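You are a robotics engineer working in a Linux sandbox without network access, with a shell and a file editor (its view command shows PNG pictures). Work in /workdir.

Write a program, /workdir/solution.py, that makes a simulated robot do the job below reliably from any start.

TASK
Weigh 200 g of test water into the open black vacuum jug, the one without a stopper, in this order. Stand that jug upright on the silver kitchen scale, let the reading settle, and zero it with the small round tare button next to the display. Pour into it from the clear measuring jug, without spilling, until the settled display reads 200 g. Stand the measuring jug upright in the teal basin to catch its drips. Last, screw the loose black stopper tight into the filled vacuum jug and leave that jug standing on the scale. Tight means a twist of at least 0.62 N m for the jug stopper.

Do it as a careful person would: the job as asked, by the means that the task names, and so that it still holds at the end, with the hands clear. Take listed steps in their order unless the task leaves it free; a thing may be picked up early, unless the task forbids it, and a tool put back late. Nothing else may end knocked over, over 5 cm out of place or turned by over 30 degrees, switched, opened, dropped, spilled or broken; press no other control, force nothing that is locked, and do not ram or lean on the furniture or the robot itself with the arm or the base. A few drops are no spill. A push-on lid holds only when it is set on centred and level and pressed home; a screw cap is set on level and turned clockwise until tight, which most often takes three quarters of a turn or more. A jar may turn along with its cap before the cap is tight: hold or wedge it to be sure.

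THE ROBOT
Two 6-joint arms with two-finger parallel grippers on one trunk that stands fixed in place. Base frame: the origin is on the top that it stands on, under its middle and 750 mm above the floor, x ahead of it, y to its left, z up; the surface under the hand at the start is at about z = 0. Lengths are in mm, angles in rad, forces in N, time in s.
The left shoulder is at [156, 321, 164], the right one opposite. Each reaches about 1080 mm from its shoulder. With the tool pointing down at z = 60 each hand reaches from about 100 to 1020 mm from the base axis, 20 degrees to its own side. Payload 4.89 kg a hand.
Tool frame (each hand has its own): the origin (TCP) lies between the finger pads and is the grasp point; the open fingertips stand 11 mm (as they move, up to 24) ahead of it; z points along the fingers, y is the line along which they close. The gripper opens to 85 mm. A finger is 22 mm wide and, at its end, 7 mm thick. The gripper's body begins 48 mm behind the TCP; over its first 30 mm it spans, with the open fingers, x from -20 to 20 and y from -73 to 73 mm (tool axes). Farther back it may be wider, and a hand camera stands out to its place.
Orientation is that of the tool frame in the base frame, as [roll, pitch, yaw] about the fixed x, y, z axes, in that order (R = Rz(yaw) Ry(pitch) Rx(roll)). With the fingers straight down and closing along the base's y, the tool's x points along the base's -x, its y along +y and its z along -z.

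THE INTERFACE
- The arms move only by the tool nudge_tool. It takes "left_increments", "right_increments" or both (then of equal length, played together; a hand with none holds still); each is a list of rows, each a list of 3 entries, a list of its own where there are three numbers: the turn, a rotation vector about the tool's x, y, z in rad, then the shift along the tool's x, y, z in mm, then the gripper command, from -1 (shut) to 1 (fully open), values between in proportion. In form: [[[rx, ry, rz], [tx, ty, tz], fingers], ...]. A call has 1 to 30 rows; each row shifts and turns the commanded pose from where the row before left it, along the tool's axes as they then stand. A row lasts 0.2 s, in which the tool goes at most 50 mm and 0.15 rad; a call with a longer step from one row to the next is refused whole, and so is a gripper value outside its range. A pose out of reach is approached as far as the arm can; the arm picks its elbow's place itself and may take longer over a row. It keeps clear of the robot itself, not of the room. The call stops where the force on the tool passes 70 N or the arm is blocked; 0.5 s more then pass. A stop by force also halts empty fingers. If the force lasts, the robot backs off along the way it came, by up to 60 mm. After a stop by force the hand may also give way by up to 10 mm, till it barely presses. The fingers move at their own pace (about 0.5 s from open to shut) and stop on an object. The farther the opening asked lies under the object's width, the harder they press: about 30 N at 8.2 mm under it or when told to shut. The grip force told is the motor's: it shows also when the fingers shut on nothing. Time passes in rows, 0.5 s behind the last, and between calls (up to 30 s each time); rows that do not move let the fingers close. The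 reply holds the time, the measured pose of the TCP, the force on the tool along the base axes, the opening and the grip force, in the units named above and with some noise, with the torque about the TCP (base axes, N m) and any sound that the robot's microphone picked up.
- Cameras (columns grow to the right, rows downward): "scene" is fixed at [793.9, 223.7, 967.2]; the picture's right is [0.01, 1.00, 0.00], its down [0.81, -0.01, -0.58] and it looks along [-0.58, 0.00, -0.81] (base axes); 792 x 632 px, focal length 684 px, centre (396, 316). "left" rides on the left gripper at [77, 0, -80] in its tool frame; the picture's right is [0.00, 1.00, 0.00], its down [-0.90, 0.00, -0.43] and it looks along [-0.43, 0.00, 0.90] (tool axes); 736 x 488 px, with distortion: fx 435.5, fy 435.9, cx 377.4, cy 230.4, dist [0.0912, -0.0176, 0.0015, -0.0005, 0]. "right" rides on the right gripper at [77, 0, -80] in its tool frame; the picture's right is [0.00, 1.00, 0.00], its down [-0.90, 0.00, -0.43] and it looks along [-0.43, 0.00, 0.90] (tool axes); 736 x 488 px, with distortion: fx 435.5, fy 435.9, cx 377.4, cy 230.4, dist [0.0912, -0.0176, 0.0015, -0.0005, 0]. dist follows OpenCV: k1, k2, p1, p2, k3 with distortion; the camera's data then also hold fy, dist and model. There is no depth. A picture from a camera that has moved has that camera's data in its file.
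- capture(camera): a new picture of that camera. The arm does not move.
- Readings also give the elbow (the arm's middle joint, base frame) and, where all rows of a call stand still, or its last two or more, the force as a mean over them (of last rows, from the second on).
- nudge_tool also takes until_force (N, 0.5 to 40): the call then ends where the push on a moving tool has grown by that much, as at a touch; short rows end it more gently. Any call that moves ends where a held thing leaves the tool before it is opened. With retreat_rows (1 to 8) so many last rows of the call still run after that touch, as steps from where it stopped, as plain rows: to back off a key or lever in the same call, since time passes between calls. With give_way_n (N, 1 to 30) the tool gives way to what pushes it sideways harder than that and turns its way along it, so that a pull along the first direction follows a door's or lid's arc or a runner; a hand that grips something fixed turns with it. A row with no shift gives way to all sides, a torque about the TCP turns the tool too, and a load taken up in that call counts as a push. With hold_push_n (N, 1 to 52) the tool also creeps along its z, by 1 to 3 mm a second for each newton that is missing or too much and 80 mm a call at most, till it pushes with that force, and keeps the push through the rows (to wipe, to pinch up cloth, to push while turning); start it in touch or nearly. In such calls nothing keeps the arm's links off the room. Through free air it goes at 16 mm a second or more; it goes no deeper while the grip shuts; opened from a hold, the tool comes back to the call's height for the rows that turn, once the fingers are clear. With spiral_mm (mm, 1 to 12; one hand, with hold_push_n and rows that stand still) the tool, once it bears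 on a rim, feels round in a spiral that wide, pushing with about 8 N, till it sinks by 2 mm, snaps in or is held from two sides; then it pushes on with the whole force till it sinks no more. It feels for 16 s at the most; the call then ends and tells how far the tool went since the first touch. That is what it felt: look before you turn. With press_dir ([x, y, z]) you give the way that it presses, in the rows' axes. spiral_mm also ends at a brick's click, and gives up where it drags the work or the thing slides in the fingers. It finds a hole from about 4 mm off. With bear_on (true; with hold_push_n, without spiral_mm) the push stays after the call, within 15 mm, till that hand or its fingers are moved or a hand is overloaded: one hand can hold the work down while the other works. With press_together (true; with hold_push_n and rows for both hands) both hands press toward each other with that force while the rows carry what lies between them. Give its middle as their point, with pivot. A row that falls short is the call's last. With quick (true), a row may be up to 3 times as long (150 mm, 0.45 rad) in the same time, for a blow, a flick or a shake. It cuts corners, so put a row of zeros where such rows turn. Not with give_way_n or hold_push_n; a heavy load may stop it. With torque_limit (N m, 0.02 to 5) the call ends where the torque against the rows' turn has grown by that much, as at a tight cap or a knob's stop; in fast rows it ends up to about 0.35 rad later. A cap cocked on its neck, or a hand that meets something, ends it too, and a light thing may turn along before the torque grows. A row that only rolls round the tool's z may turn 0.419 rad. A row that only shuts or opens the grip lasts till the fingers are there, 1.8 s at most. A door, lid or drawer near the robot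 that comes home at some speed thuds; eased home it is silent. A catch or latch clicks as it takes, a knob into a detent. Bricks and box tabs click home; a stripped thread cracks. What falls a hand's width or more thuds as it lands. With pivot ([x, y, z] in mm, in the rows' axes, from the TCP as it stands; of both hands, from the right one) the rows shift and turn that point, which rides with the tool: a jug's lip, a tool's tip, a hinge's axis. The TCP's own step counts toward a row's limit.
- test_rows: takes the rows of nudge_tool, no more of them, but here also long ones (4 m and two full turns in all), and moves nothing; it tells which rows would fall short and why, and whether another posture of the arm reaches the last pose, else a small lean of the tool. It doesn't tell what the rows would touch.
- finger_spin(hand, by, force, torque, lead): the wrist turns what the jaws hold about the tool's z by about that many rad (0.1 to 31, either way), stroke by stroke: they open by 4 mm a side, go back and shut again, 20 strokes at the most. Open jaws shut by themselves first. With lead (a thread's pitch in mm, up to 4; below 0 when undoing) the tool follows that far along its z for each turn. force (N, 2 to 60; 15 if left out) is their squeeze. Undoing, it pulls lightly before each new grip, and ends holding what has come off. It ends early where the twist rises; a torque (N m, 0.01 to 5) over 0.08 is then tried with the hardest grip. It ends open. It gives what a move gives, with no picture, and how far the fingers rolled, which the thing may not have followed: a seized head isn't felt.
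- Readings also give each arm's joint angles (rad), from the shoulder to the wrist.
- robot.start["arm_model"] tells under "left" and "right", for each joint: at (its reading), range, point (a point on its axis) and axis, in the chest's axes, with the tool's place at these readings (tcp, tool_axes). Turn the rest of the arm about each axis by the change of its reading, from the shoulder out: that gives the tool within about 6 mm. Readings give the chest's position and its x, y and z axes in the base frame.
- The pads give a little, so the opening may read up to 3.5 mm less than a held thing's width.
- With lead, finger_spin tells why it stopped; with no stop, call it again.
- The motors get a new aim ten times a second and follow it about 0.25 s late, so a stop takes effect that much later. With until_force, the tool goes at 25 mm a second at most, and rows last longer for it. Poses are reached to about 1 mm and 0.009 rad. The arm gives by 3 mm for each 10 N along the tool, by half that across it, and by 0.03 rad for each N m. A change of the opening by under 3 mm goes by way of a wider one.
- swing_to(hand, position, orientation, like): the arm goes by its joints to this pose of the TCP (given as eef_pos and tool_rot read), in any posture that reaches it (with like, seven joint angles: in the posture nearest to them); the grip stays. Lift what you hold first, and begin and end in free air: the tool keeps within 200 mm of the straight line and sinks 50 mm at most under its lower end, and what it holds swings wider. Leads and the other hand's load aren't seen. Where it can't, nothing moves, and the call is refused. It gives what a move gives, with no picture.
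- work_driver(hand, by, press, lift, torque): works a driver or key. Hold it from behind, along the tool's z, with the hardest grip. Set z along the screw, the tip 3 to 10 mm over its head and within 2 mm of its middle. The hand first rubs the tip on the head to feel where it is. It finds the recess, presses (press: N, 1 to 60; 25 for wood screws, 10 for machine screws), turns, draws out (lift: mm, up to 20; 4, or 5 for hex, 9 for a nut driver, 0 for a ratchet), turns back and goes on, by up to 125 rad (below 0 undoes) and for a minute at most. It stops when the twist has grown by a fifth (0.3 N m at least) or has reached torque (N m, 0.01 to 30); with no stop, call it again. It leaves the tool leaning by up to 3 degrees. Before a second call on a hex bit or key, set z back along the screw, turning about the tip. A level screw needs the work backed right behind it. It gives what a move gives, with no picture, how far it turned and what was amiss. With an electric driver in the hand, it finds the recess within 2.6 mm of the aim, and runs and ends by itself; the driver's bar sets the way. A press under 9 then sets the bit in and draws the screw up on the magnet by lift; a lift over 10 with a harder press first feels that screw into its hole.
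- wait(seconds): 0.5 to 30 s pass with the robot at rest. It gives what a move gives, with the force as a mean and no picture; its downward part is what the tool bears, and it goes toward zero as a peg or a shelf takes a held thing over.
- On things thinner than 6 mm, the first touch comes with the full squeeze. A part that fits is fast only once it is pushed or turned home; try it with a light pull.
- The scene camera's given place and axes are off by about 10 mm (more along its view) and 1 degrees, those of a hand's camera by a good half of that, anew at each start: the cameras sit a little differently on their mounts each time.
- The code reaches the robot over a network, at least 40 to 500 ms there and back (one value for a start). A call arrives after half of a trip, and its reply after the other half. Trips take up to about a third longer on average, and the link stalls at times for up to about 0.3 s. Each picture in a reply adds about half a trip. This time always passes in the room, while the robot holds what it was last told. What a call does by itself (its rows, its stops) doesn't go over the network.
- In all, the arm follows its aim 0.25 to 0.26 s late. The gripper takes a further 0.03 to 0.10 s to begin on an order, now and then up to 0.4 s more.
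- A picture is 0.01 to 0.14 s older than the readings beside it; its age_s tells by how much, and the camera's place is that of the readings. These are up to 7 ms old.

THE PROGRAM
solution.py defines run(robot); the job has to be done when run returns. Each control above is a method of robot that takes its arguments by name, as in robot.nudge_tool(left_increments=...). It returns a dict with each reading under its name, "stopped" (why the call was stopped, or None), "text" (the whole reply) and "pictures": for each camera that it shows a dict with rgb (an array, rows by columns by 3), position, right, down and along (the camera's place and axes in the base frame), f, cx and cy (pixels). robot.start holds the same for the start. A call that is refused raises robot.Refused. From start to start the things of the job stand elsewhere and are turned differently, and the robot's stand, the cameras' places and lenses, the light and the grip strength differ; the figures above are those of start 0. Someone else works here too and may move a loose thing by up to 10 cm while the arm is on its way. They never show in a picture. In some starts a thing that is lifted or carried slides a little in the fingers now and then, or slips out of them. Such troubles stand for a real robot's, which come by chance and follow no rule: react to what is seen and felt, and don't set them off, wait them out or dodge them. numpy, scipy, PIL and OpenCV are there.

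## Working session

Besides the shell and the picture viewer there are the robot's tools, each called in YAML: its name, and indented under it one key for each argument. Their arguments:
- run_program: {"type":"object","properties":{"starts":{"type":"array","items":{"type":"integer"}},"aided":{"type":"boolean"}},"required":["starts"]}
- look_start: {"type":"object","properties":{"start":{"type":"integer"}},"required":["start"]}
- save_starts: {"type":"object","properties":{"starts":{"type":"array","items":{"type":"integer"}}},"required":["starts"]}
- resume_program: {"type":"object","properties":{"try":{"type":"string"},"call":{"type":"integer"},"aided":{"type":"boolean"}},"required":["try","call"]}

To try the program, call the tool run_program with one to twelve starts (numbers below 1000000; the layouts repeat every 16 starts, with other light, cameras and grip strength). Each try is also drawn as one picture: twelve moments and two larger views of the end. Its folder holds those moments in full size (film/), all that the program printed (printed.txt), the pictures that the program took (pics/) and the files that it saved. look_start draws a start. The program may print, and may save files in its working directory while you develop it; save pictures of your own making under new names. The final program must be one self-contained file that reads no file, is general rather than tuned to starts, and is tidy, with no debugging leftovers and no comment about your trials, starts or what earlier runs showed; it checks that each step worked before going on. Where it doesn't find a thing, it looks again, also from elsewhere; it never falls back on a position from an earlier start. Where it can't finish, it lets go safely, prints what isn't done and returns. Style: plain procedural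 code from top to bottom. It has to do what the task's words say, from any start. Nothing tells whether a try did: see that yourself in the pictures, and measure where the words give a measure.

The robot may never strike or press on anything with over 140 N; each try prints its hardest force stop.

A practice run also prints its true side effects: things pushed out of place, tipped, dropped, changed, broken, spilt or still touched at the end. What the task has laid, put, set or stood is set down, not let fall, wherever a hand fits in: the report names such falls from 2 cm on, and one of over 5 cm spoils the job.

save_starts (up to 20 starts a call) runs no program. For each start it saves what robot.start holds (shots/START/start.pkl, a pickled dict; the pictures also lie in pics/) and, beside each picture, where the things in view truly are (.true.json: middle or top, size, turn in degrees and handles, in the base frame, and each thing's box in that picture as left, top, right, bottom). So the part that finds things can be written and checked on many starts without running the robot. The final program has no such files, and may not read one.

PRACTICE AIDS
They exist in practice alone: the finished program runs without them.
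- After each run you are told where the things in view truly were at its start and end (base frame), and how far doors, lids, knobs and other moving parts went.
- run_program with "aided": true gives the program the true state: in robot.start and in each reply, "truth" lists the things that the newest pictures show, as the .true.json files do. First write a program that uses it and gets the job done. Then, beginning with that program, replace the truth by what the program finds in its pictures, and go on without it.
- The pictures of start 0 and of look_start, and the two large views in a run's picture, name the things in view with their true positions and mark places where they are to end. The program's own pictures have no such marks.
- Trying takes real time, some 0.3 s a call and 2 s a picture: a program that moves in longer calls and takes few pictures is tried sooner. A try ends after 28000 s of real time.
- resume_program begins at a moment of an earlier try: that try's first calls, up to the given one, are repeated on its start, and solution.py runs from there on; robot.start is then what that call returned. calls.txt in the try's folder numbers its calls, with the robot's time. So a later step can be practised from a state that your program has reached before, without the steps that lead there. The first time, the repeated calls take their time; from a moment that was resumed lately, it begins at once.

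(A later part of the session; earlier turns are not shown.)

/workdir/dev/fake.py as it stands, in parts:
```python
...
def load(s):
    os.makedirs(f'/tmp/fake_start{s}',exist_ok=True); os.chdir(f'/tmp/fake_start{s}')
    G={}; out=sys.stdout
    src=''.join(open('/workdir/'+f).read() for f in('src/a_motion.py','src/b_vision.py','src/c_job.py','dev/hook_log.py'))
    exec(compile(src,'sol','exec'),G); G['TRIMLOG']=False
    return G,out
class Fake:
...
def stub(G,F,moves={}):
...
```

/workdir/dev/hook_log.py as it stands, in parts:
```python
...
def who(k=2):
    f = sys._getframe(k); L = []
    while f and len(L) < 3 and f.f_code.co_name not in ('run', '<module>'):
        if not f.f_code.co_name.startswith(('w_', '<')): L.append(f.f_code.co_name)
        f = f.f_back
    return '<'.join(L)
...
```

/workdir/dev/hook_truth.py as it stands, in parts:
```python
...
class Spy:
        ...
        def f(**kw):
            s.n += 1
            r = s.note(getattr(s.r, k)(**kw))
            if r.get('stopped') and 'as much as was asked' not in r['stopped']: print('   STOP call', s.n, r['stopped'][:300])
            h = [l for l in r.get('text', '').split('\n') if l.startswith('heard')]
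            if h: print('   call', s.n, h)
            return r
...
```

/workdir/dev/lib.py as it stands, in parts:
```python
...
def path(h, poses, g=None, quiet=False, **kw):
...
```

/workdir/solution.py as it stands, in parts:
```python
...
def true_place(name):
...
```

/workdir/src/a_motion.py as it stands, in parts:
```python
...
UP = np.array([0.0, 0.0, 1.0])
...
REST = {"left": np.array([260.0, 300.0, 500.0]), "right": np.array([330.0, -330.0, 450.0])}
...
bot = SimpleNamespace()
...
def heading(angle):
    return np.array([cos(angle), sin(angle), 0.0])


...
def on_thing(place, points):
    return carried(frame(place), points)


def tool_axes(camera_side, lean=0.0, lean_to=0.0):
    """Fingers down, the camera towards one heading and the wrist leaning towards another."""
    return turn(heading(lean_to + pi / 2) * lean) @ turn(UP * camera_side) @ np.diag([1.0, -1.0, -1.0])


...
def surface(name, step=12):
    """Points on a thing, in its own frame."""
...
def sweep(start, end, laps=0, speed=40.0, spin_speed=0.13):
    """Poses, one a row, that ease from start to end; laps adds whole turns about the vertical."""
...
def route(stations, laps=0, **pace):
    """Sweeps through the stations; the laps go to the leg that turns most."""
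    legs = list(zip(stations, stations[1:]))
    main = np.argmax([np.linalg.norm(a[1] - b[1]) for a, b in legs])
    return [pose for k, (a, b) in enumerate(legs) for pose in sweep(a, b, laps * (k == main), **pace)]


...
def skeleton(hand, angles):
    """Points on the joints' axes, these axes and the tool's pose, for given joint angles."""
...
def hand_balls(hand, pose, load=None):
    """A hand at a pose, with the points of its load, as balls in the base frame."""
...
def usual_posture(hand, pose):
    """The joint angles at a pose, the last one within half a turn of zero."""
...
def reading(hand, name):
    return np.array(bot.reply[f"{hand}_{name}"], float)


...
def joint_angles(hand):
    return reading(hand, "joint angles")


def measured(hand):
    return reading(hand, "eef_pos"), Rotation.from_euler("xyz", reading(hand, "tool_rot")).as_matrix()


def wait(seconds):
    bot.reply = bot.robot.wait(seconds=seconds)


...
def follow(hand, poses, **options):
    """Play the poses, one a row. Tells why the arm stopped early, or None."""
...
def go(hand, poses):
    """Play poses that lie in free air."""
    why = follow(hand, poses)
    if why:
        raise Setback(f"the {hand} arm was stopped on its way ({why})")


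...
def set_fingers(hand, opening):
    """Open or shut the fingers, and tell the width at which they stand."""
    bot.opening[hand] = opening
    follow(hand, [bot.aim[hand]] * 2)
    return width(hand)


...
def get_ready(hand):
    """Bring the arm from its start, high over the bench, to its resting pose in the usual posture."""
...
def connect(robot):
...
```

```bash
cd /workdir && time python3 dev/fake.py 11 13 14 3 2>&1 | cut -c1-1500
```

```text
== 11 12s zero_scale 60 8 | tt<find 10 7 | tt<find 10 7 | tt<find 10 7 | tt<overview 8 9 | travel<take_measure<pour 14 -5 | Trying to pour 200 g of water: there is no for the hand. | travel<clear_hands 12 5 | tt<find 10 7 | tt<find 10 7 | tt<find 10 7 | tt<overview 8 9 | travel<take_measure<pour 14 -5 | Trying to pour 200 g of water: there is no for the hand. | travel<clear_hands 12 5 | tt<find 10 7 | tt<find 10 7 | tt<find 10 7 | tt<overview 8 9 | travel<take_measure<pour 14 -5 | Trying to pour 200 g of water: there is no for the hand. | travel<clear_hands 12 5 | tt<find 10 7 | tt<find 10 7 | tt<find 10 7 | tt<overview 8 9 | travel<take_measure<pour 14 -5 | Trying to pour 200 g of water: there is no for the hand. | travel<clear_hands 12 5 | Not done: pour 200 g of water; stand the measuring jug in the basin; screw the stopper tight. | 190 435s end
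== 13 9s tt<find 12 13 | zero_scale 60 14 | travel<take_measure<pour 14 -6 | Trying to pour 200 g of water: there is no for the hand. | travel<clear_hands 12 13 | travel<take_measure<pour 14 -6 | Trying to pour 200 g of water: there is no for the hand. | travel<clear_hands 12 13 | travel<take_measure<pour 14 -6 | Trying to pour 200 g of water: there is no for the hand. | travel<clear_hands 12 13 | travel<take_measure<pour 14 -6 | Trying to pour 200 g of water: there is no for the hand. | travel<clear_hands 12 13 | Not done: pour 200 g of water; stand the measuring jug in the basin; screw the stopper tight. | 152 343s end
== 14 7s zero_scale 60 14 | travel<take_measure<pour 14 -5 | Trying to pour 200 g of water: there is no for the hand. | travel<take_measure<pour 14 -5 | Trying to pour 200 g of water: there is no for the hand. | travel<take_measure<pour 14 -5 | Trying to pour 200 g of water: there is no for the hand. | travel<take_measure<pour 14 -5 | Trying to pour 200 g of water: there is no for the hand. | Not done: pour 200 g of water; stand the measuring jug in the basin; screw the stopper tight. | 150 324s end
== 3 12s zero_scale 60 7 | tt<find 10 6 | tt<find 10 6 | tt<find 10 6 | tt<overview 8 8 | tt<overview 10 8 | tt<overview 10 8 | tt<overview 10 7 | tt<find 10 6 | tt<find 10 6 | tt<find 10 6 | Trying to pour 200 g of water: the vacuum jug is not to be seen. | travel<clear_hands 8 4 | tt<find 10 6 | tt<find 10 6 | tt<find 10 6 | tt<overview 8 8 | tt<overview 10 8 | tt<overview 10 8 | tt<overview 10 7 | tt<find 10 6 | tt<find 10 6 | tt<find 10 6 | Trying to pour 200 g of water: the vacuum jug is not to be seen. | travel<clear_hands 8 4 | tt<find 10 6 | tt<find 10 6 | tt<find 10 6 | tt<overview 8 8 | tt<overview 10 8 | tt<overview 10 8 | tt<overview 10 7 | tt<find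 10 6 | tt<find 10 6 | tt<find 10 6 | Trying to pour 200 g of water: the vacuum jug is not to be seen. | travel<clear_hands 8 4 | tt<find 10 6 | tt<find 10 6 | tt<find 10 6 | tt<overview 8 8 | tt<overview 10 8 | tt<overview 10 8 | tt<overview 10 7 | tt<find 10 6 | tt<find 10 6 | tt<find 10 6 | Trying to pour 200 g of water: the vacuum jug is not to be seen. | travel<clear_hands 8 4 | Not done: pour 200 g of water; stand the measuring jug in the basin; screw the stopper tight. | 98 180s end
real	0m41.675s
user	0m40.988s
sys	0m0.463s
```

```bash
cd /workdir && cat > dev/why.py <<'E'
# explain the limiting clearance of each tight roomiest() choice in the kinematic stand-in
import sys; sys.path.insert(0,'/workdir/dev')
from fake import *
def explain(G):
    g=type('N',(),G); bot=G['bot']; rec=[]
    def clearance(hand, poses, room, load=None, angles=None, other=None):
        angles = G['joint_angles'](hand) if angles is None else angles
        if other is None:
            idle = "right" if hand == "left" else "left"
            other = np.vstack([G['arm_balls'](idle, G['joint_angles'](idle)), G['hand_balls'](idle, bot.aim[idle])])
        best=(np.inf,)
        for i,pose in enumerate(poses):
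            angles = G['posture'](hand, pose, angles)
            if angles is None: rec.append((-1000,'unreach',i,len(poses))); return -1000.0
            arm = G['arm_balls'](hand, angles); balls = np.vstack([arm, G['hand_balls'](hand, pose, load)]); wrist = arm[-8:]
            corner = np.linalg.norm(np.maximum((wrist[:, :3] - (370, 415, 410)) * (-1, -1, 1), 0), axis=1) - wrist[:, 3]
            d,j=room.query(balls[:, :3]); d=d-balls[:,3]; k=d.argmin()
            c=[(d[k],'room ball%d'%k,i,len(poses),np.round(balls[k]),np.round(room.data[j[k]])),(corner.min(),'corner',i,len(poses))]
            if len(other):
                A=np.linalg.norm(balls[:,None,:3]-other[None,:,:3],axis=2)-balls[:,3:]-other[:,3]-15; a,b=np.unravel_index(A.argmin(),A.shape)
                c.append((A[a,b],'arm ball%d vs %d'%(a,b),i,len(poses),np.round(balls[a]),np.round(other[b])))
            best=min([best]+c,key=lambda x:x[0])
        rec.append(best); return best[0]
    G['clearance']=clearance
    old=G['roomiest']; who=G['who']
    def roomiest(options,rate,enough=15.0,least=-4.0):
        del rec[:]
        try: return old(options,rate,enough,least)
        finally:
            b=max(rec,key=lambda x:x[0]) if rec else (99,)
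            if b[0]<enough: print('WHY',who(1)[9:],'%.0f'%b[0],*b[1:])
    G['roomiest']=roomiest
for k in map(int,sys.argv[1:]):
    G,out=load(k); F=Fake(G,k); stub(G,F); explain(G); G['TRIES']=1
    G['run'](F); sys.stdout=out
    print('==',k,{n:np.round(p,1).tolist() for n,p in G['bot'].places.items()}); print(''.join(l for l in open('log.txt') if l.startswith(('WHY','Try','Trace','ONE'))))
E
python3 dev/why.py 11 13 14 3 8 1 5
```

```text
== 11 {'jug': [199.0, 53.0, 18.0, 0.0], 'measure': [356.2, -220.0, 0.0, -1.5], 'basin': [411.0, 9.0, 0.0, 0.0], 'stopper': [186.0, -110.0, 0.0, 0.0], 'stack': [176.0, -250.0, 0.0, 0.0], 'scale': [109.0, -2.0, 0.0, 0.0]}
WHY zero_scale 8 room ball33 5 6 [ 29. -40. 136.  21.] [ 25. -25. 112.]
WHY travel<try_travel 7 room ball2 0 15 [  81. -276.  164.   62.] [ 117. -261.  107.]
WHY travel<try_travel 7 room ball2 0 19 [  81. -276.  164.   62.] [ 117. -261.  107.]
WHY travel<try_travel 7 room ball2 0 11 [  81. -276.  164.   62.] [ 117. -261.  107.]
WHY travel<try_travel 9 room ball2 0 7 [  77. -276.  164.   62.] [ 117. -261.  107.]
WHY travel<take_measure -5 room ball2 20 24 [ 141. -300.  164.   62.] [ 140. -298.  107.]
Trying to pour 200 g of water: there is no room for the hand.
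WHY travel<clear_hands 5 room ball2 16 18 [  85. -277.  164.   62.] [ 120. -272.  107.]

== 13 {'jug': [214.0, 3.0, 18.0, 0.0], 'measure': [371.0, -250.0, 0.0, -1.6], 'basin': [411.0, -20.0, 0.0, 0.0], 'stopper': [201.0, -160.0, 0.0, 0.0], 'stack': [191.0, -300.0, 0.0, 0.0], 'scale': [124.0, -52.0, 0.0, 0.0]}
WHY travel<try_travel 13 room ball33 8 9 [ 49.  -0. 383.  21.] [ 15.   0. 390.]
WHY zero_scale 14 room ball31 5 6 [151. -65. 137.  21.] [171. -38. 134.]
WHY travel<take_measure -6 room ball2 22 24 [ 154. -310.  164.   62.] [ 156. -310.  108.]
Trying to pour 200 g of water: there is no room for the hand.
WHY travel<clear_hands 13 room ball2 11 13 [  84. -277.  164.   62.] [ 132. -289.  107.]

== 14 {'jug': [235.0, -47.0, 18.0, 0.0], 'measure': [392.0, -300.0, 0.0, -1.6], 'basin': [432.0, -70.0, 0.0, 0.0], 'stopper': [222.0, -210.0, 0.0, 0.0], 'stack': [212.0, -350.0, 0.0, 0.0], 'scale': [145.0, -102.0, 0.0, 0.0]}
WHY zero_scale 14 room ball41 5 6 [141. -74. 113.  21.] [176. -69. 111.]
WHY travel<take_measure -5 room ball2 20 21 [ 161. -317.  164.   62.] [ 161. -318.  107.]
Trying to pour 200 g of water: there is no room for the hand.

== 3 {'jug': [197.0, 53.0, 18.0, 0.0], 'measure': [354.0, -200.0, 0.0, -1.6], 'basin': [401.0, 48.0, 0.0, 0.0], 'stopper': [184.0, -110.0, 0.0, 0.0], 'stack': [174.0, -250.0, 0.0, 0.0], 'scale': [107.0, -2.0, 0.0, 0.0]}
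WHY zero_scale 7 room ball41 5 6 [ 99.  22. 114.  21.] [ 72.  25. 112.]
WHY travel<try_travel 6 room ball2 0 15 [  80. -277.  164.   62.] [ 115. -261.  107.]
WHY travel<try_travel 6 room ball2 0 19 [  80. -276.  164.   62.] [ 115. -261.  107.]
WHY travel<try_travel 6 room ball2 0 11 [  80. -276.  164.   62.] [ 115. -261.  107.]
WHY travel<try_travel 8 room ball2 0 7 [  77. -276.  164.   62.] [ 115. -261.  107.]
WHY travel<try_travel 8 room ball2 0 6 [  76. -276.  164.   62.] [ 115. -261.  107.]
WHY travel<try_travel 8 room ball2 0 15 [  77. -276.  164.   62.] [ 115. -261.  107.]
WHY travel<try_travel 7 room ball2 0 11 [  79. -276.  164.   62.] [ 115. -261.  107.]
WHY travel<try_travel 6 room ball2 0 15 [  80. -277.  164.   62.] [ 115. -261.  107.]
WHY travel<try_travel 6 room ball2 0 19 [  80. -276.  164.   62.] [ 115. -261.  107.]
WHY travel<try_travel 6 room ball2 0 11 [  80. -276.  164.   62.] [ 115. -261.  107.]
Trying to pour 200 g of water: the vacuum jug is not to be seen.
WHY travel<clear_hands 4 room ball2 0 2 [  84. -277.  164.   62.] [ 118. -272.  107.]

== 8 {'jug': [223.0, 53.0, 18.0, 0.0], 'measure': [420.0, 42.0, 4.0, -1.6], 'basin': [420.0, 30.0, 0.0, 0.0], 'stopper': [223.0, 53.0, 202.5, -1.2], 'stack': [200.0, -250.0, 0.0, 0.0], 'scale': [133.0, -2.0, 0.0, 0.0]}
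WHY zero_scale 10 room ball31 5 6 [155.  -5. 139.  21.] [180.  12. 134.]
WHY travel<zero_scale 12 room ball26 17 18 [ 68.  -4. 522.  42.] [ 15.   0. 525.]
WHY travel<face_display 14 room ball26 0 18 [ 71.  -3. 524.  42.] [ 15.   0. 525.]
WHY travel<take_measure -2 room ball2 20 21 [ 136. -296.  164.   62.] [ 149. -282.  107.]
WHY travel<pour 3 room ball2 0 6 [ 117. -287.  164.   62.] [ 144. -272.  107.]
WHY take_stopper<screw_in_stopper 13 room ball21 5 6 [270.  41. 274.  46.] [251.  43. 218.]

== 1 {'jug': [199.0, 203.0, 18.0, 0.0], 'measure': [396.0, 192.0, 4.0, -1.6], 'basin': [396.0, 180.0, 0.0, 0.0], 'stopper': [199.0, 203.0, 202.5, -1.2], 'stack': [176.0, -100.0, 0.0, 0.0], 'scale': [109.0, 148.0, 0.0, 0.0]}
WHY travel<try_travel 3 room ball2 12 13 [156. 311. 164.  62.] [205. 350. 150.]
WHY travel<try_travel -9 room ball2 14 16 [164. 319. 164.  62.] [205. 350. 150.]
ONE VIEW jug
WHY travel<try_travel 4 arm ball37 vs 45 4 6 [218. 180. 572.  40.] [260. 247. 564.  21.]
WHY take_stopper<screw_in_stopper 10 room ball21 5 6 [225. 197. 274.  46.] [227. 193. 218.]

== 5 {'jug': [263.0, 72.0, 18.0, 0.0], 'measure': [460.0, 61.0, 4.0, -1.6], 'basin': [460.0, 49.0, 0.0, 0.0], 'stopper': [263.0, 72.0, 202.5, -1.2], 'stack': [240.0, -231.0, 0.0, 0.0], 'scale': [173.0, 17.0, 0.0, 0.0]}
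WHY travel<try_travel 8 room ball2 10 12 [108. 283. 164.  62.] [176. 281. 149.]
WHY travel<try_travel -7 room ball2 14 16 [123. 290. 164.  62.] [176. 281. 149.]
ONE VIEW jug
WHY take_stopper<screw_in_stopper 11 room ball21 5 6 [297.  64. 274.  46.] [291.  62. 218.]
```

```bash
cd /workdir && cat > dev/exp6.py <<'E'


def run(robot):
    connect(robot)
    def stack(r): return [(t['name'], t['centre'], t.get('foot_top_z'), t.get('tilt')) for t in r.get('truth', []) if 'base' in t['name']]
    print(stack(robot.start))
    get_ready("right")
    for y in (-380, -440, -500, -560, -620):
        why = follow("right", sweep(bot.aim["right"], (np.array([330.0, y, 450.0]), tool_axes(pi)), speed=10))
        wait(0.7)
        r = robot.capture(camera="scene")
        print(y, why, np.round(measured("right")[0]), np.round(skeleton("right", joint_angles("right"))[0][1]), reading("right", "force"), stack(r))
E
cat src/a_motion.py dev/exp6.py > solution.py
```

```text
(no output)
```

run_program:
  starts: [14,11]
  aided: true

```text
start 14: the program ran to its end; ended at 21 s after 16 calls; force stops 0; side effects: stack4 base was pushed out of place; stack4 base was pushed out of place; stack4 base was pushed out of place; stack4 base was pushed out of place; stack4 base is still touched; picture: runs/010_start14/film.png
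truly, at the start (base frame, mm): vacuum jug middle [375.0, 176.0, 100.0], turned 152.0 degrees; kitchen scale pan top [230.0, -50.0, 18.0], turned -90.0 degrees; kitchen scale tare button middle [145.0, -102.0, 19.0], slid to -0.0 (shut 0.0, open 2.0); measuring jug middle [392.0, -315.0, 73.0], turned -90.0 degrees; basin top [432.0, -70.0, 4.0], turned -90.0 degrees; red main switch middle [579.0, -502.0, 81.0], turned to 90.0 degrees (shut 0.0, open 90.0); rubber stamp middle [572.0, -390.0, 39.0], turned -90.0 degrees; ink pad middle [572.0, -280.0, 8.0], turned -90.0 degrees
truly, at the end (base frame, mm): vacuum jug middle [375.0, 176.0, 100.0], turned 152.0 degrees; kitchen scale pan top [230.0, -50.0, 18.0], turned -90.0 degrees; kitchen scale tare button middle [145.0, -102.0, 19.0], slid to -0.0 (shut 0.0, open 2.0); measuring jug middle [392.0, -315.0, 73.0], turned -90.0 degrees; basin top [432.0, -70.0, 4.0], turned -90.0 degrees; spray bottle trigger middle [383.0, -725.0, 225.0], turned to -0.0 degrees (shut 0.0, open 20.0); spray bottle middle [420.0, -725.0, 135.0], turned 0.0 degrees; jug base middle [260.0, -410.0, 90.0], turned 86.0 degrees; pressure screw middle [260.0, -410.0, 81.0], turned to 0.0 degrees (shut 0.0, open 180.0); jug base middle [260.0, -409.0, 66.0], turned -82.0 degrees; jug base middle [259.0, -409.0, 42.0], turned -6.0 degrees; red main switch middle [579.0, -502.0, 81.0], turned to 90.0 degrees (shut 0.0, open 90.0); green start button middle [579.0, -558.0, 75.0], slid to -0.0 (shut 0.0, open 4.0)
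truly, parts that move: kitchen scale tare button slides from 0 (shut) to 2 (open) mm: -0 at the start, -0 to -0 on the way, -0 at the end; red main switch turns from 0 (shut) to 90 (open) degrees: 90 at the start, 90 to 90 on the way, 90 at the end; pressure screw turns from 0 (shut) to 180 (open) degrees: -0 at the start, -0 to -0 on the way, 0 at the end; spray bottle trigger turns from 0 (shut) to 20 (open) degrees: -0 at the start, -0 to -0 on the way, -0 at the end; green start button slides from 0 (shut) to 4 (open) mm: -0 at the start, -0 to -0 on the way, -0 at the end
[]
-380 None [ 331. -381.  449.] [ 109. -291.  164.] [ 0.5 -0.5 -0.1] [('jug base', [216.0, -353.0, 90.0], [72.0, 108.0], 0), ('jug base', [215.0, -352.0, 66.0], [48.0, 84.0], 0), ('jug base', [214.0, -352.0, 42.0], [24.0, 60.0], 0)]
-440 None [ 331. -440.  449.] [ 136. -305.  164.] [-0.7  0.6  0.1] [('jug base', [236.0, -375.0, 90.0], [72.0, 108.0], 0), ('jug base', [235.0, -374.0, 66.0], [48.0, 84.0], 0), ('jug base', [234.0, -374.0, 42.0], [24.0, 60.0], 0)]
-500 None [ 331. -500.  450.] [ 157. -322.  164.] [ 0.7 -0.5 -1.3] [('jug base', [252.0, -399.0, 90.0], [72.0, 108.0], 0), ('jug base', [251.0, -398.0, 66.0], [48.0, 84.0], 0), ('jug base', [251.0, -398.0, 42.0], [24.0, 60.0], 0)]
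-560 None [ 331. -559.  449.] [ 171. -338.  164.] [-0.1  0.   0.9] [('jug base', [259.0, -410.0, 90.0], [72.0, 108.0], 0), ('jug base', [259.0, -409.0, 66.0], [48.0, 84.0], 0), ('jug base', [258.0, -409.0, 42.0], [24.0, 60.0], 0)]
-620 stopped in row 3 (right hand): the arm was blocked (upper arm on something outside); the commanded pose is now the measured one [ 331. -564.  450.] [ 171. -338.  164.] [-0.1  0.  -0.5] [('jug base', [260.0, -410.0, 90.0], [72.0, 108.0], 0), ('jug base', [260.0, -409.0, 66.0], [48.0, 84.0], 0), ('jug base', [259.0, -409.0, 42.0], [24.0, 60.0], 0)]

start 11: the program ran to its end; ended at 28 s after 16 calls; force stops 0; side effects: stack4 base was pushed out of place; stack4 base was pushed out of place; stack4 base was pushed out of place; stack4 base was pushed out of place; stack4 base is still touched; picture: runs/010_start11/film.png
truly, at the start (base frame, mm): vacuum jug middle [235.0, 305.0, 100.0], turned 111.0 degrees; kitchen scale pan top [194.0, 50.0, 18.0], turned -90.0 degrees; kitchen scale tare button middle [109.0, -2.0, 19.0], slid to -0.0 (shut 0.0, open 2.0); measuring jug middle [357.0, -235.0, 73.0], turned -87.0 degrees; basin top [411.0, 9.0, 4.0], turned -87.0 degrees
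truly, at the end (base frame, mm): vacuum jug middle [235.0, 305.0, 100.0], turned 111.0 degrees; kitchen scale pan top [194.0, 50.0, 18.0], turned -90.0 degrees; kitchen scale tare button middle [109.0, -2.0, 19.0], slid to -0.0 (shut 0.0, open 2.0); measuring jug middle [355.0, -224.0, 73.0], turned -98.0 degrees; basin top [411.0, 9.0, 4.0], turned -87.0 degrees; spray bottle trigger middle [383.0, -625.0, 225.0], turned to -0.0 degrees (shut 0.0, open 20.0); spray bottle middle [420.0, -625.0, 135.0], turned 0.0 degrees; lamp switch middle [579.0, -618.0, 81.0], turned to 90.0 degrees (shut 0.0, open 90.0); sponge middle [220.0, -620.0, 16.0]; belt speed dial middle [579.0, -558.0, 81.0], turned to 0.0 degrees (shut 0.0, open 90.0)
truly, parts that move: kitchen scale tare button slides from 0 (shut) to 2 (open) mm: -0 at the start, -0 to -0 on the way, -0 at the end; pressure screw turns from 0 (shut) to 180 (open) degrees: 0 at the start, 0 to 0 on the way, 0 at the end; red main switch turns from 0 (shut) to 90 (open) degrees: 90 at the start, 90 to 90 on the way, 90 at the end; spray bottle trigger turns from 0 (shut) to 20 (open) degrees: -0 at the start, -0 to -0 on the way, -0 at the end; lamp switch turns from 0 (shut) to 90 (open) degrees: 90 at the start, 90 to 90 on the way, 90 at the end; belt speed dial turns from 0 (shut) to 90 (open) degrees: 0 at the start, 0 to 0 on the way, 0 at the end
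[]
-380 None [ 329. -381.  450.] [ 110. -291.  164.] [0.2 0.7 0.4] [('jug base', [225.0, -255.0, 90.0], [72.0, 108.0], 0), ('jug base', [225.0, -256.0, 66.0], [48.0, 84.0], 0), ('jug base', [224.0, -256.0, 42.0], [24.0, 60.0], 0)]
-440 None [ 329. -440.  450.] [ 138. -306.  164.] [-0.2  1.4 -0.1] [('jug base', [247.0, -260.0, 90.0], [72.0, 108.0], 0), ('jug base', [246.0, -260.0, 66.0], [48.0, 84.0], 0)]
-500 None [ 329. -501.  450.] [ 158. -323.  164.] [-0.2 -0.7 -0.7] [('jug base', [258.0, -263.0, 90.0], [72.0, 108.0], 0)]
-560 None [ 329. -561.  450.] [ 172. -338.  164.] [-0.3  0.8  0. ] []
-620 None [ 330. -621.  450.] [ 180. -351.  164.] [ 0.2 -0.3  0. ] []
```

```bash
cd /workdir; ls runs/010_start14 runs/010_start14/film runs/010_start14/pics; cat runs/010_start14/calls.txt | cut -c1-200
```

```text
runs/010_start14:
calls.txt
film
film.png
pics
printed.txt
solution.py

runs/010_start14/film:
00_0s.png
01_6s.png
02_6s.png
03_7s.png
04_11s.png
05_11s.png
06_15s.png
07_15s.png
08_19s.png
09_21s.png
10_21s.png
11_21s.png

runs/010_start14/pics:
000_left.json
000_left.png
000_right.json
000_right.png
000_scene.json
000_scene.png
005_scene.json
005_scene.png
008_scene.json
008_scene.png
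011_scene.json
011_scene.png
014_scene.json
014_scene.png
017_scene.json
017_scene.png
1 3.2 s nudge_tool
2 5.5 s nudge_tool
3 6.8 s wait
4 6.8 s capture
5 9.5 s nudge_tool
6 10.7 s wait
7 10.8 s capture
8 13.3 s nudge_tool
9 14.6 s wait
10 14.6 s capture
11 17.2 s nudge_tool
12 18.5 s wait
13 18.5 s capture
14 19.7 s nudge_tool
15 21.0 s wait
16 21.0 s capture
```

View /workdir/runs/010_start14/film.png

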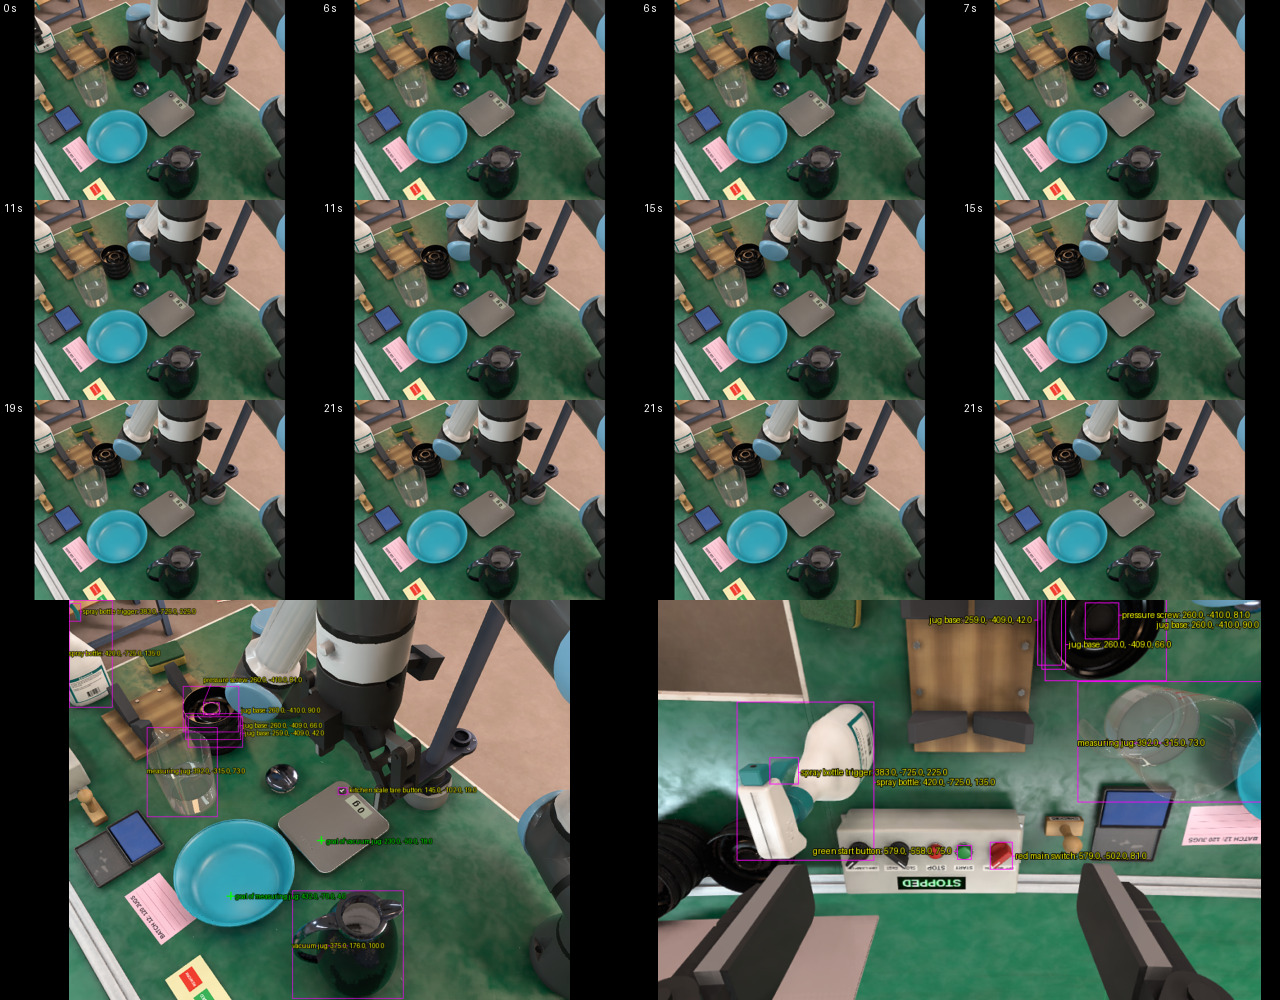

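```bash
cd /workdir && cat > dev/fit_shoulder.py <<'E'
import sys; sys.path.insert(0,'/workdir/dev')
from fake import *
G,out=load(14); F=Fake(G,14); sys.stdout=out; G['connect'](F)
globals().update({k:G[k] for k in ('usual_posture','skeleton','tool_axes','bot')})
D=[(-381,216,-353),(-440,236,-375),(-500,252,-399),(-564,260,-410),(-381,225,-255),(-440,247,-260),(-501,258,-263)]
rows=[]
for y,sx,sy in D:
    q=usual_posture('right',(np.array([330.,y,450]),tool_axes(np.pi))); P,A,_=skeleton('right',q)
    base,sh,el=P[:3]; o=sh-base; up=(el+o*131/138-sh); up/=np.linalg.norm(up); o/=np.linalg.norm(o); fw=np.cross([0,0,1],o)*-1
    if fw[0]<0: fw=-fw
    d=np.array([sx,sy,0])-sh
    print(np.round(q,2),np.round(sh),'up',np.round(up@fw,2),round(up[2],2),'stack fw %.0f out %.0f dist %.0f'%(d@fw,d@o,np.hypot(*d[:2])))
    rows.append((sh,up,o,np.array([sx,sy])))
from scipy.optimize import least_squares
def res(p):
    r=[]
    for sh,up,o,c in rows:
        e=sh-p[0]*up+p[2]*o
        r.append(np.hypot(max(np.hypot(*(e[:2]-c))-60,0),max(e[2]-108,0))-p[1])
    return r
s=least_squares(res,[30,60,0]); print(s.x,np.round(s.fun,1))
print(bot.arms['right']['point'],bot.arms['right']['range'])
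E
python3 dev/fit_shoulder.py
```

```text
[-0.37 -0.54  0.    1.68  1.14  1.57 -0.37] [ 110. -291.  164.] up -0.52 0.86 stack fw 121 out -19 dist 123
[-0.59 -0.54  0.    1.68  1.14  1.57 -0.59] [ 137. -305.  164.] up -0.52 0.86 stack fw 121 out -2 dist 121
[-0.78 -0.52  0.    1.67  1.15  1.57 -0.78] [ 157. -322.  164.] up -0.49 0.87 stack fw 122 out 12 dist 122
[-0.94 -0.46  0.    1.65  1.19  1.57 -0.94] [ 171. -339.  164.] up -0.44 0.9 stack fw 110 out 30 dist 114
[-0.37 -0.54  0.    1.68  1.14  1.57 -0.37] [ 110. -291.  164.] up -0.52 0.86 stack fw 94 out 76 dist 121
[-0.59 -0.54  0.    1.68  1.14  1.57 -0.59] [ 137. -305.  164.] up -0.52 0.86 stack fw 66 out 99 dist 119
[-0.78 -0.52  0.    1.67  1.16  1.57 -0.78] [ 157. -322.  164.] up -0.49 0.87 stack fw 30 out 113 dist 117
[-8.58 91.13 -6.03] [ 0.6  0.3  1.5 -4.2  1.8  1.  -1. ]
[[  60.  -420.     0. ]
 [  58.8 -282.     0. ]
 [  58.8 -282.     0. ]
 [  32.3 -413.2  424.1]
 [ 414.3 -409.9  511.8]
 [ 413.2 -282.9  511.8]
 [ 513.2 -282.   411.8]] [[-2.97  2.97]
 [-1.66  1.95]
 [ 0.    0.  ]
 [ 0.03  2.86]
 [-1.15  4.76]
 [-2.97  2.97]
 [-3.05  3.05]]
```

```bash
cd /workdir && cat > dev/layouts.py <<'E'
import sys; sys.path.insert(0,'/workdir/dev')
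from fake import *
for k in range(16):
    G,out=load(k); F=Fake(G,k); sys.stdout=out; G['Spy'](F); G['connect'](F); tp=G['true_place']
    def free(hand,pts,R=85):
        b=np.array([60,-420 if hand=='right' else 420,164.]); s=1 if hand=='right' else -1
        q=np.arange(-60,61,1.); sh=b+138*np.c_[np.cos(np.radians(q+90*s)),np.sin(np.radians(q+90*s)),0*q]
        d=np.linalg.norm(sh[:,None]-pts[None],axis=2).min(1)-R
        bad=q[d<5]; return (bad.max() if hand=='right' else bad.min()) if len(bad) else None
    P={n:tp(n) for n in G['WORDS']}; f=lambda p:'(%d,%d,%d)'%(p[0],p[1],np.degrees(p[3]))
    S=lambda n,p=None:G['on_thing'](P[n] if p is None else p,G['surface'](n))
    goal=np.r_[G['on_thing'](P['scale'],G['PAN']),0]
    print(k,'R q1 %d need>%s'%(np.degrees(F.start['right_joint angles'][0]),free('right',np.vstack([S('stack'),S('measure')]))),'stack',f(P['stack']),'meas',f(P['measure']),'| L q1 %d need<%s / on pan %s'%(np.degrees(F.start['left_joint angles'][0]),free('left',S('jug')),free('left',S('jug',goal))),'jug',f(P['jug']),'pan',f(goal),'L',np.round(F.start['left_eef_pos']),'R',np.round(F.start['right_eef_pos']))
E
python3 dev/layouts.py
```

```text
0 R q1 33 need>None stack (240,-123,0) meas (420,-73,-90) | L q1 -44 need<None / on pan None jug (327,395,0) pan (258,177,0) L [376. 541. 452.] R [474.  19. 443.]
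1 R q1 43 need>None stack (176,-100,0) meas (356,-50,-90) | L q1 -16 need<31.0 / on pan 7.0 jug (247,382,96) pan (194,200,0) L [213. 325. 509.] R [382.  70. 472.]
2 R q1 0 need>-22.0 stack (240,-280,0) meas (420,-230,-90) | L q1 -16 need<24.0 / on pan None jug (257,292,-75) pan (258,20,0) L [409. 384. 440.] R [ 513. -282.  441.]
3 R q1 41 need>4.0 stack (174,-250,0) meas (354,-200,-90) | L q1 -14 need<18.0 / on pan None jug (239,313,104) pan (192,50,0) L [322. 348. 526.] R [385.  50. 411.]
4 R q1 42 need>None stack (183,-100,0) meas (365,-119,-105) | L q1 -74 need<None / on pan 10.0 jug (325,442,160) pan (201,200,0) L [294. 769. 460.] R [384.  59. 477.]
5 R q1 0 need>-31.0 stack (240,-231,0) meas (429,-194,111) | L q1 -7 need<12.0 / on pan None jug (261,337,-140) pan (258,69,0) L [350. 321. 479.] R [ 513. -282.  434.]
6 R q1 0 need>None stack (240,-207,0) meas (413,-179,-97) | L q1 -14 need<None / on pan None jug (389,324,-148) pan (258,93,0) L [417. 375. 488.] R [ 513. -282.  434.]
7 R q1 34 need>-22.0 stack (240,-273,0) meas (420,-223,-90) | L q1 -3 need<None / on pan None jug (462,288,6) pan (258,27,0) L [365. 304. 504.] R [387. -35. 504.]
8 R q1 0 need>-7.0 stack (200,-250,0) meas (380,-200,-90) | L q1 136 need<38.0 / on pan None jug (277,358,-72) pan (218,50,0) L [355. 882. 411.] R [ 513. -282.  443.]
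9 R q1 0 need>None stack (240,-138,0) meas (443,-164,83) | L q1 -14 need<None / on pan None jug (355,378,-19) pan (258,162,0) L [322. 348. 537.] R [ 513. -282.  434.]
10 R q1 40 need>None stack (240,-168,0) meas (420,-118,-90) | L q1 -25 need<53.0 / on pan None jug (288,415,90) pan (258,132,0) L [370. 422. 480.] R [387.  35. 445.]
11 R q1 31 need>3.0 stack (176,-250,0) meas (356,-220,-87) | L q1 -4 need<14.0 / on pan None jug (228,322,-68) pan (194,50,0) L [245. 301. 444.] R [475. -12. 467.]
12 R q1 42 need>None stack (166,-100,0) meas (346,-50,-90) | L q1 -94 need<None / on pan 2.0 jug (340,518,152) pan (184,200,0) L [166. 806. 454.] R [384.  54. 493.]
13 R q1 0 need>-2.0 stack (191,-300,0) meas (371,-250,-90) | L q1 0 need<13.0 / on pan None jug (251,219,-173) pan (209,0,0) L [380. 285. 514.] R [ 513. -282.  434.]
14 R q1 0 need>-17.0 stack (212,-350,0) meas (392,-300,-90) | L q1 23 need<None / on pan None jug (358,184,-27) pan (230,-50,0) L [360. 146. 492.] R [ 513. -282.  434.]
15 R q1 33 need>None stack (145,-100,0) meas (325,-50,-90) | L q1 -98 need<None / on pan -6.0 jug (334,514,106) pan (163,200,0) L [143. 788. 453.] R [474.  18. 439.]
```

```bash
cd /workdir
cat > dev/exp7.py <<'E'


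def run(robot):
    connect(robot)
    np.set_printoptions(precision=1, suppress=True)
    def jug(r):
        t = [t for t in r.get('truth', []) if t['name'] == 'vacuum jug']
        if not t: return None
        a = radians(t[0]['yaw']); return np.r_[(np.array(t[0]['centre']) + 19 * heading(a))[:2], t[0]['yaw'], t[0]['tilt']]
    j = jug(robot.start); print(j)
    go("right", sweep(bot.aim["right"], (np.array([450.0, -200, 480]), tool_axes(pi))))
    if j[0] < 300:
        for y in (300, 330, 360, 390, 420, 450, 480):
            why = follow("left", sweep(bot.aim["left"], (np.array([330.0, y, 500.0]), tool_axes(pi)), speed=10))
            wait(0.7)
            print(y, why, skeleton("left", joint_angles("left"))[0][1], jug(robot.capture(camera="scene")))
        return
    R = tool_axes(pi, radians(30), radians(-35)); p = np.array([450.0, 100, 200])
    for _ in range(8):
        P = skeleton("left", usual_posture("left", (p, R)))[0]
        p += np.r_[j[:2], 330] - P[3]
    print(p, P)
    go("left", route([bot.aim["left"], (p + 150 * UP, R), (p, R)]))
    for z in range(300, 225, -8):
        why = follow("left", sweep(bot.aim["left"], (p + (z - 330) * UP, R), speed=4))
        print(z, why, skeleton("left", joint_angles("left"))[0][3], measured("left")[0] - bot.aim["left"][0], reading("left", "force"))
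        if why: break
    print(jug(robot.capture(camera="scene")))
E
cat src/a_motion.py dev/exp7.py > solution.py
```

```text
(no output)
```

run_program:
  starts: [11,6]
  aided: true

```text
start 11: the program ran to its end; ended at 31 s after 22 calls; force stops 0; side effects: jug a is still touched; picture: runs/011_start11/film.png
truly, at the start (base frame, mm): vacuum jug middle [235.0, 305.0, 100.0], turned 111.0 degrees; kitchen scale pan top [194.0, 50.0, 18.0], turned -90.0 degrees; kitchen scale tare button middle [109.0, -2.0, 19.0], slid to -0.0 (shut 0.0, open 2.0); measuring jug middle [357.0, -235.0, 73.0], turned -87.0 degrees; basin top [411.0, 9.0, 4.0], turned -87.0 degrees
truly, at the end (base frame, mm): vacuum jug middle [282.0, 342.0, 100.0], turned 94.0 degrees; kitchen scale pan top [194.0, 50.0, 18.0], turned -90.0 degrees; kitchen scale tare button middle [109.0, -2.0, 19.0], slid to -0.0 (shut 0.0, open 2.0); measuring jug middle [357.0, -235.0, 73.0], turned -87.0 degrees; basin top [411.0, 9.0, 4.0], turned -87.0 degrees
truly, parts that move: kitchen scale tare button slides from 0 (shut) to 2 (open) mm: -0 at the start, -0 to -0 on the way, -0 at the end
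[228.2 322.7 111.    0. ]
300 None [ 67.6 282.3 164. ] [228.2 322.7 111.    0. ]
330 None [ 83.5 284.  164. ] [228.2 322.7 111.    0. ]
360 None [ 99.3 287.7 164. ] [232.2 324.7 111.    0. ]
390 None [114.8 293.3 164. ] [246.4 334.2 107.    0. ]
420 None [129.4 300.6 164. ] [260.  343.6 102.    0. ]
450 None [141.5 308.4 164. ] [270.7 352.9  97.    0. ]
480 None [152.  316.9 164. ] [280.7 361.   94.    0. ]

start 6: the program crashed; ended at 6 s after 2 calls; force stops 1, the hardest at 77 N; side effects: jug a is still touched; picture: runs/011_start6/film.png
truly, at the start (base frame, mm): vacuum jug middle [373.0, 314.0, 100.0], turned 32.0 degrees; kitchen scale pan top [258.0, 93.0, 18.0], turned -90.0 degrees; kitchen scale tare button middle [173.0, 41.0, 19.0], slid to -0.0 (shut 0.0, open 2.0); measuring jug middle [412.0, -194.0, 73.0], turned -97.0 degrees; basin top [460.0, 73.0, 4.0], turned -90.0 degrees; tester head middle [537.0, 580.0, 394.0], slid to 0.0 (shut 0.0, open 107.0); red main switch middle [579.0, -402.0, 81.0], turned to 90.0 degrees (shut 0.0, open 90.0); green start button middle [579.0, -458.0, 75.0], slid to -0.0 (shut 0.0, open 4.0); rubber stamp middle [600.0, -247.0, 39.0], turned -90.0 degrees; red stop button middle [579.0, -502.0, 75.0], slid to -0.0 (shut 0.0, open 4.0); jug base middle [240.0, -207.0, 90.0], turned 78.0 degrees
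truly, at the end (base frame, mm): vacuum jug middle [373.0, 314.0, 100.0], turned 32.0 degrees; kitchen scale pan top [258.0, 93.0, 18.0], turned -90.0 degrees; kitchen scale tare button middle [173.0, 41.0, 19.0], slid to -0.0 (shut 0.0, open 2.0); measuring jug middle [412.0, -194.0, 73.0], turned -97.0 degrees; basin top [460.0, 73.0, 4.0], turned -90.0 degrees; kitchen scale middle [240.0, 93.0, 9.0], turned -90.0 degrees; plastic basin middle [460.0, 73.0, 28.0], turned -90.0 degrees; sticker middle [625.0, 271.0, 4.0], turned -90.0 degrees; sticker middle [625.0, 223.0, 4.0], turned -90.0 degrees; label board middle [625.0, 223.0, 2.0], turned -90.0 degrees; sticker middle [625.0, 175.0, 4.0], turned -90.0 degrees; jug stopper middle [250.0, -67.0, 16.0], turned -90.0 degrees; batch card middle [600.0, 23.0, 0.0], turned -87.0 degrees; tester head middle [537.0, 580.0, 394.0], slid to 0.0 (shut 0.0, open 107.0); jug base middle [240.0, -207.0, 90.0], turned 78.0 degrees
truly, parts that move: kitchen scale tare button slides from 0 (shut) to 2 (open) mm: -0 at the start, -0 to -0 on the way, -0 at the end; tester head slides from 0 (shut) to 107 (open) mm: 0 at the start, 0 to 0 on the way, 0 at the end; red main switch turns from 0 (shut) to 90 (open) degrees: 90 at the start, 90 to 90 on the way, 90 at the end; green start button slides from 0 (shut) to 4 (open) mm: -0 at the start, -0 to -0 on the way, -0 at the end; red stop button slides from 0 (shut) to 4 (open) mm: -0 at the start, -0 to -0 on the way, -0 at the end
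[389.1 324.1  32.    0. ]
[341.9 248.   72.6] [[ 60.1 420.  163.8]
 [ 24.2 286.7 163.8]
 [102.7 401.3 586.3]
 [389.1 324.1 330. ]
 [356.1 201.5 330. ]
 [400.  207.3 195.8]]
Traceback (most recent call last):
  File "solution.py", line 531, in run
    go("left", route([bot.aim["left"], (p + 150 * UP, R), (p, R)]))
    ~~^^^^^^^^^^^^^^^^^^^^^^^^^^^^^^^^^^^^^^^^^^^^^^^^^^^^^^^^^^^^^
  File "solution.py", line 405, in go
    raise Setback(f"the {hand} arm was stopped on its way ({why})")
<run_path>.Setback: the left arm was stopped on its way (stopped in row 17 (left hand): the force on the tool passed its limit at 77 N (the readings are from after the stop); the commanded pose is now the measured one)
```

```bash
cd /workdir
cat > dev/exp7.py <<'E'


def run(robot):
    connect(robot)
    np.set_printoptions(precision=1, suppress=True)
    def jug(r):
        t = [t for t in r.get('truth', []) if t['name'] == 'vacuum jug']
        if not t: return None
        a = radians(t[0]['yaw']); return np.r_[(np.array(t[0]['centre']) + 19 * heading(a))[:2], t[0]['yaw'], t[0]['tilt']]
    j = jug(robot.start); print(j)
    go("right", sweep(bot.aim["right"], (np.array([450.0, -200, 480]), tool_axes(pi))))
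    share = 0.0 if j[0] > 370 else 0.75
    p, d = np.array([450.0, 100, 200]), 0.0
    for _ in range(12):
        R = tool_axes(d - pi / 2, radians(28), d)
        q = usual_posture("left", (p, R)); P = skeleton("left", q)[0]; d = q[0]
        p += np.r_[j[:2], 330] - (P[3] + share * (P[4] - P[3]) * 0.5)
    print(p, d, P)
    set_fingers("left", 0)
    go("left", route([bot.aim["left"], (p + 250 * UP, R), (p, R)]))
    for z in range(290, 225, -6):
        why = follow("left", sweep(bot.aim["left"], (p + (z - 330) * UP, R), speed=4))
        print(z, why, skeleton("left", joint_angles("left"))[0][3], measured("left")[0] - bot.aim["left"][0], reading("left", "force"))
        if why: break
    print(jug(robot.capture(camera="scene")))
E
cat src/a_motion.py dev/exp7.py > solution.py
python3 - <<'E'
import sys; sys.path.insert(0,'/workdir/dev')
from fake import *
for k,share in((6,0),(9,.75)):
    G,out=load(k); F=Fake(G,k); sys.stdout=out; G['Spy'](F); G['connect'](F); globals().update(G); j=true_place('jug')
    p,d=np.array([450.,100,200]),0
    for _ in range(12):
        R = tool_axes(d - pi / 2, radians(28), d)
        q = usual_posture("left", (p, R)); P = skeleton("left", q)[0]; d = q[0]
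        p += np.r_[j[:2], 330] - (P[3] + share * (P[4] - P[3]) * 0.5)
    T=cKDTree(on_thing(j,surface('jug'))); bot.reply['left_width']=0
    print(j,p,d,q,[round((T.query((b:=hand_balls('left',(p+z*UP,R)))[:,:3])[0]-b[:,3]).min()) for z in(100,0,-50,-100)])
    from fake import load
E
```

```text
[389.11 324.07   0.    -2.58] [334.07 148.27  74.27] 0.26312819809605453 [0.26 0.11 0.   2.17 1.85 1.33 2.04] [91, 59, 51, 44]
[355.04 378.19   0.    -0.33] [333.31 307.7   69.44] -0.044186550881051875 [-0.04 -0.    0.    2.3   1.81  1.61  1.49] [12, -15, -15, -21]
```

run_program:
  starts: [6]
  aided: true

```text
start 6: the program ran to its end; ended at 23 s after 11 calls; force stops 1, the hardest at 77 N; side effects: scale was pushed out of place; scale is still touched; picture: runs/012_start6/film.png
truly, at the start (base frame, mm): vacuum jug middle [373.0, 314.0, 100.0], turned 32.0 degrees; kitchen scale pan top [258.0, 93.0, 18.0], turned -90.0 degrees; kitchen scale tare button middle [173.0, 41.0, 19.0], slid to -0.0 (shut 0.0, open 2.0); measuring jug middle [412.0, -194.0, 73.0], turned -97.0 degrees; basin top [460.0, 73.0, 4.0], turned -90.0 degrees; tester head middle [537.0, 580.0, 394.0], slid to 0.0 (shut 0.0, open 107.0); red main switch middle [579.0, -402.0, 81.0], turned to 90.0 degrees (shut 0.0, open 90.0); green start button middle [579.0, -458.0, 75.0], slid to -0.0 (shut 0.0, open 4.0); rubber stamp middle [600.0, -247.0, 39.0], turned -90.0 degrees; red stop button middle [579.0, -502.0, 75.0], slid to -0.0 (shut 0.0, open 4.0); jug base middle [240.0, -207.0, 90.0], turned 78.0 degrees
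truly, at the end (base frame, mm): vacuum jug middle [373.0, 314.0, 100.0], turned 32.0 degrees; kitchen scale pan top [266.0, 92.0, 30.0], turned -89.0 degrees; kitchen scale tare button middle [185.0, 39.0, 55.0], slid to -0.0 (shut 0.0, open 2.0); measuring jug middle [412.0, -194.0, 73.0], turned -97.0 degrees; basin top [473.0, 57.0, 4.0], turned -92.0 degrees; kitchen scale middle [246.0, 92.0, 27.0], turned -89.0 degrees; plastic basin middle [473.0, 57.0, 28.0], turned -92.0 degrees; jug stopper middle [250.0, -67.0, 16.0], turned -90.0 degrees; sticker middle [625.0, 175.0, 4.0], turned -90.0 degrees; batch card middle [600.0, 23.0, 0.0], turned -87.0 degrees; sticker middle [625.0, 223.0, 4.0], turned -90.0 degrees; label board middle [625.0, 223.0, 2.0], turned -90.0 degrees; sticker middle [625.0, 271.0, 4.0], turned -90.0 degrees; jug base middle [240.0, -207.0, 42.0], turned -9.0 degrees; jug base middle [240.0, -207.0, 18.0], turned 135.0 degrees; jug base middle [240.0, -207.0, 66.0], turned -88.0 degrees
truly, parts that move: kitchen scale tare button slides from 0 (shut) to 2 (open) mm: -0 at the start, -0 to -0 on the way, -0 at the end; tester head slides from 0 (shut) to 107 (open) mm: 0 at the start, 0 to 0 on the way, 0 at the end; red main switch turns from 0 (shut) to 90 (open) degrees: 90 at the start, 90 to 90 on the way, 90 at the end; green start button slides from 0 (shut) to 4 (open) mm: -0 at the start, -0 to -0 on the way, -0 at the end; red stop button slides from 0 (shut) to 4 (open) mm: -0 at the start, -0 to -0 on the way, -0 at the end; pressure screw turns from 0 (shut) to 180 (open) degrees: -0 at the start, -0 to -0 on the way, -0 at the end
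[389.1 324.1  32.    0. ]
[334.1 148.3  74.3] 0.26312819809605453 [[ 60.1 420.  163.8]
 [ 24.2 286.7 163.8]
 [102.6 401.3 586.3]
 [389.1 324.1 330. ]
 [356.1 201.5 330. ]
 [398.4 165.7 200. ]]
290 None [382.7 326.2 296.5] [-0.9  1.2  6.5] [-11.    6.1  26.9]
284 None [380.8 326.7 294.7] [ 0.8  1.3 11. ] [-11.    9.8  36.1]
278 None [389.8 324.3 288.6] [ 3.7  1.5 10.7] [ 3.6  9.5 32.5]
272 None [393.9 323.9 285.8] [ 5.4  2.  14.6] [ 4.6 10.6 42.9]
266 None [396.5 323.2 285.9] [ 5.8  2.  20.2] [ 3.1 10.6 62.6]
260 stopped in row 3 (left hand): the force on the tool passed its limit at 77 N (the readings are from after the stop); the commanded pose is now the measured one [399.3 322.5 289.5] [0. 0. 0.] [ 4.1  1.1 10.2]
[389.1 324.1  32.    0. ]
```

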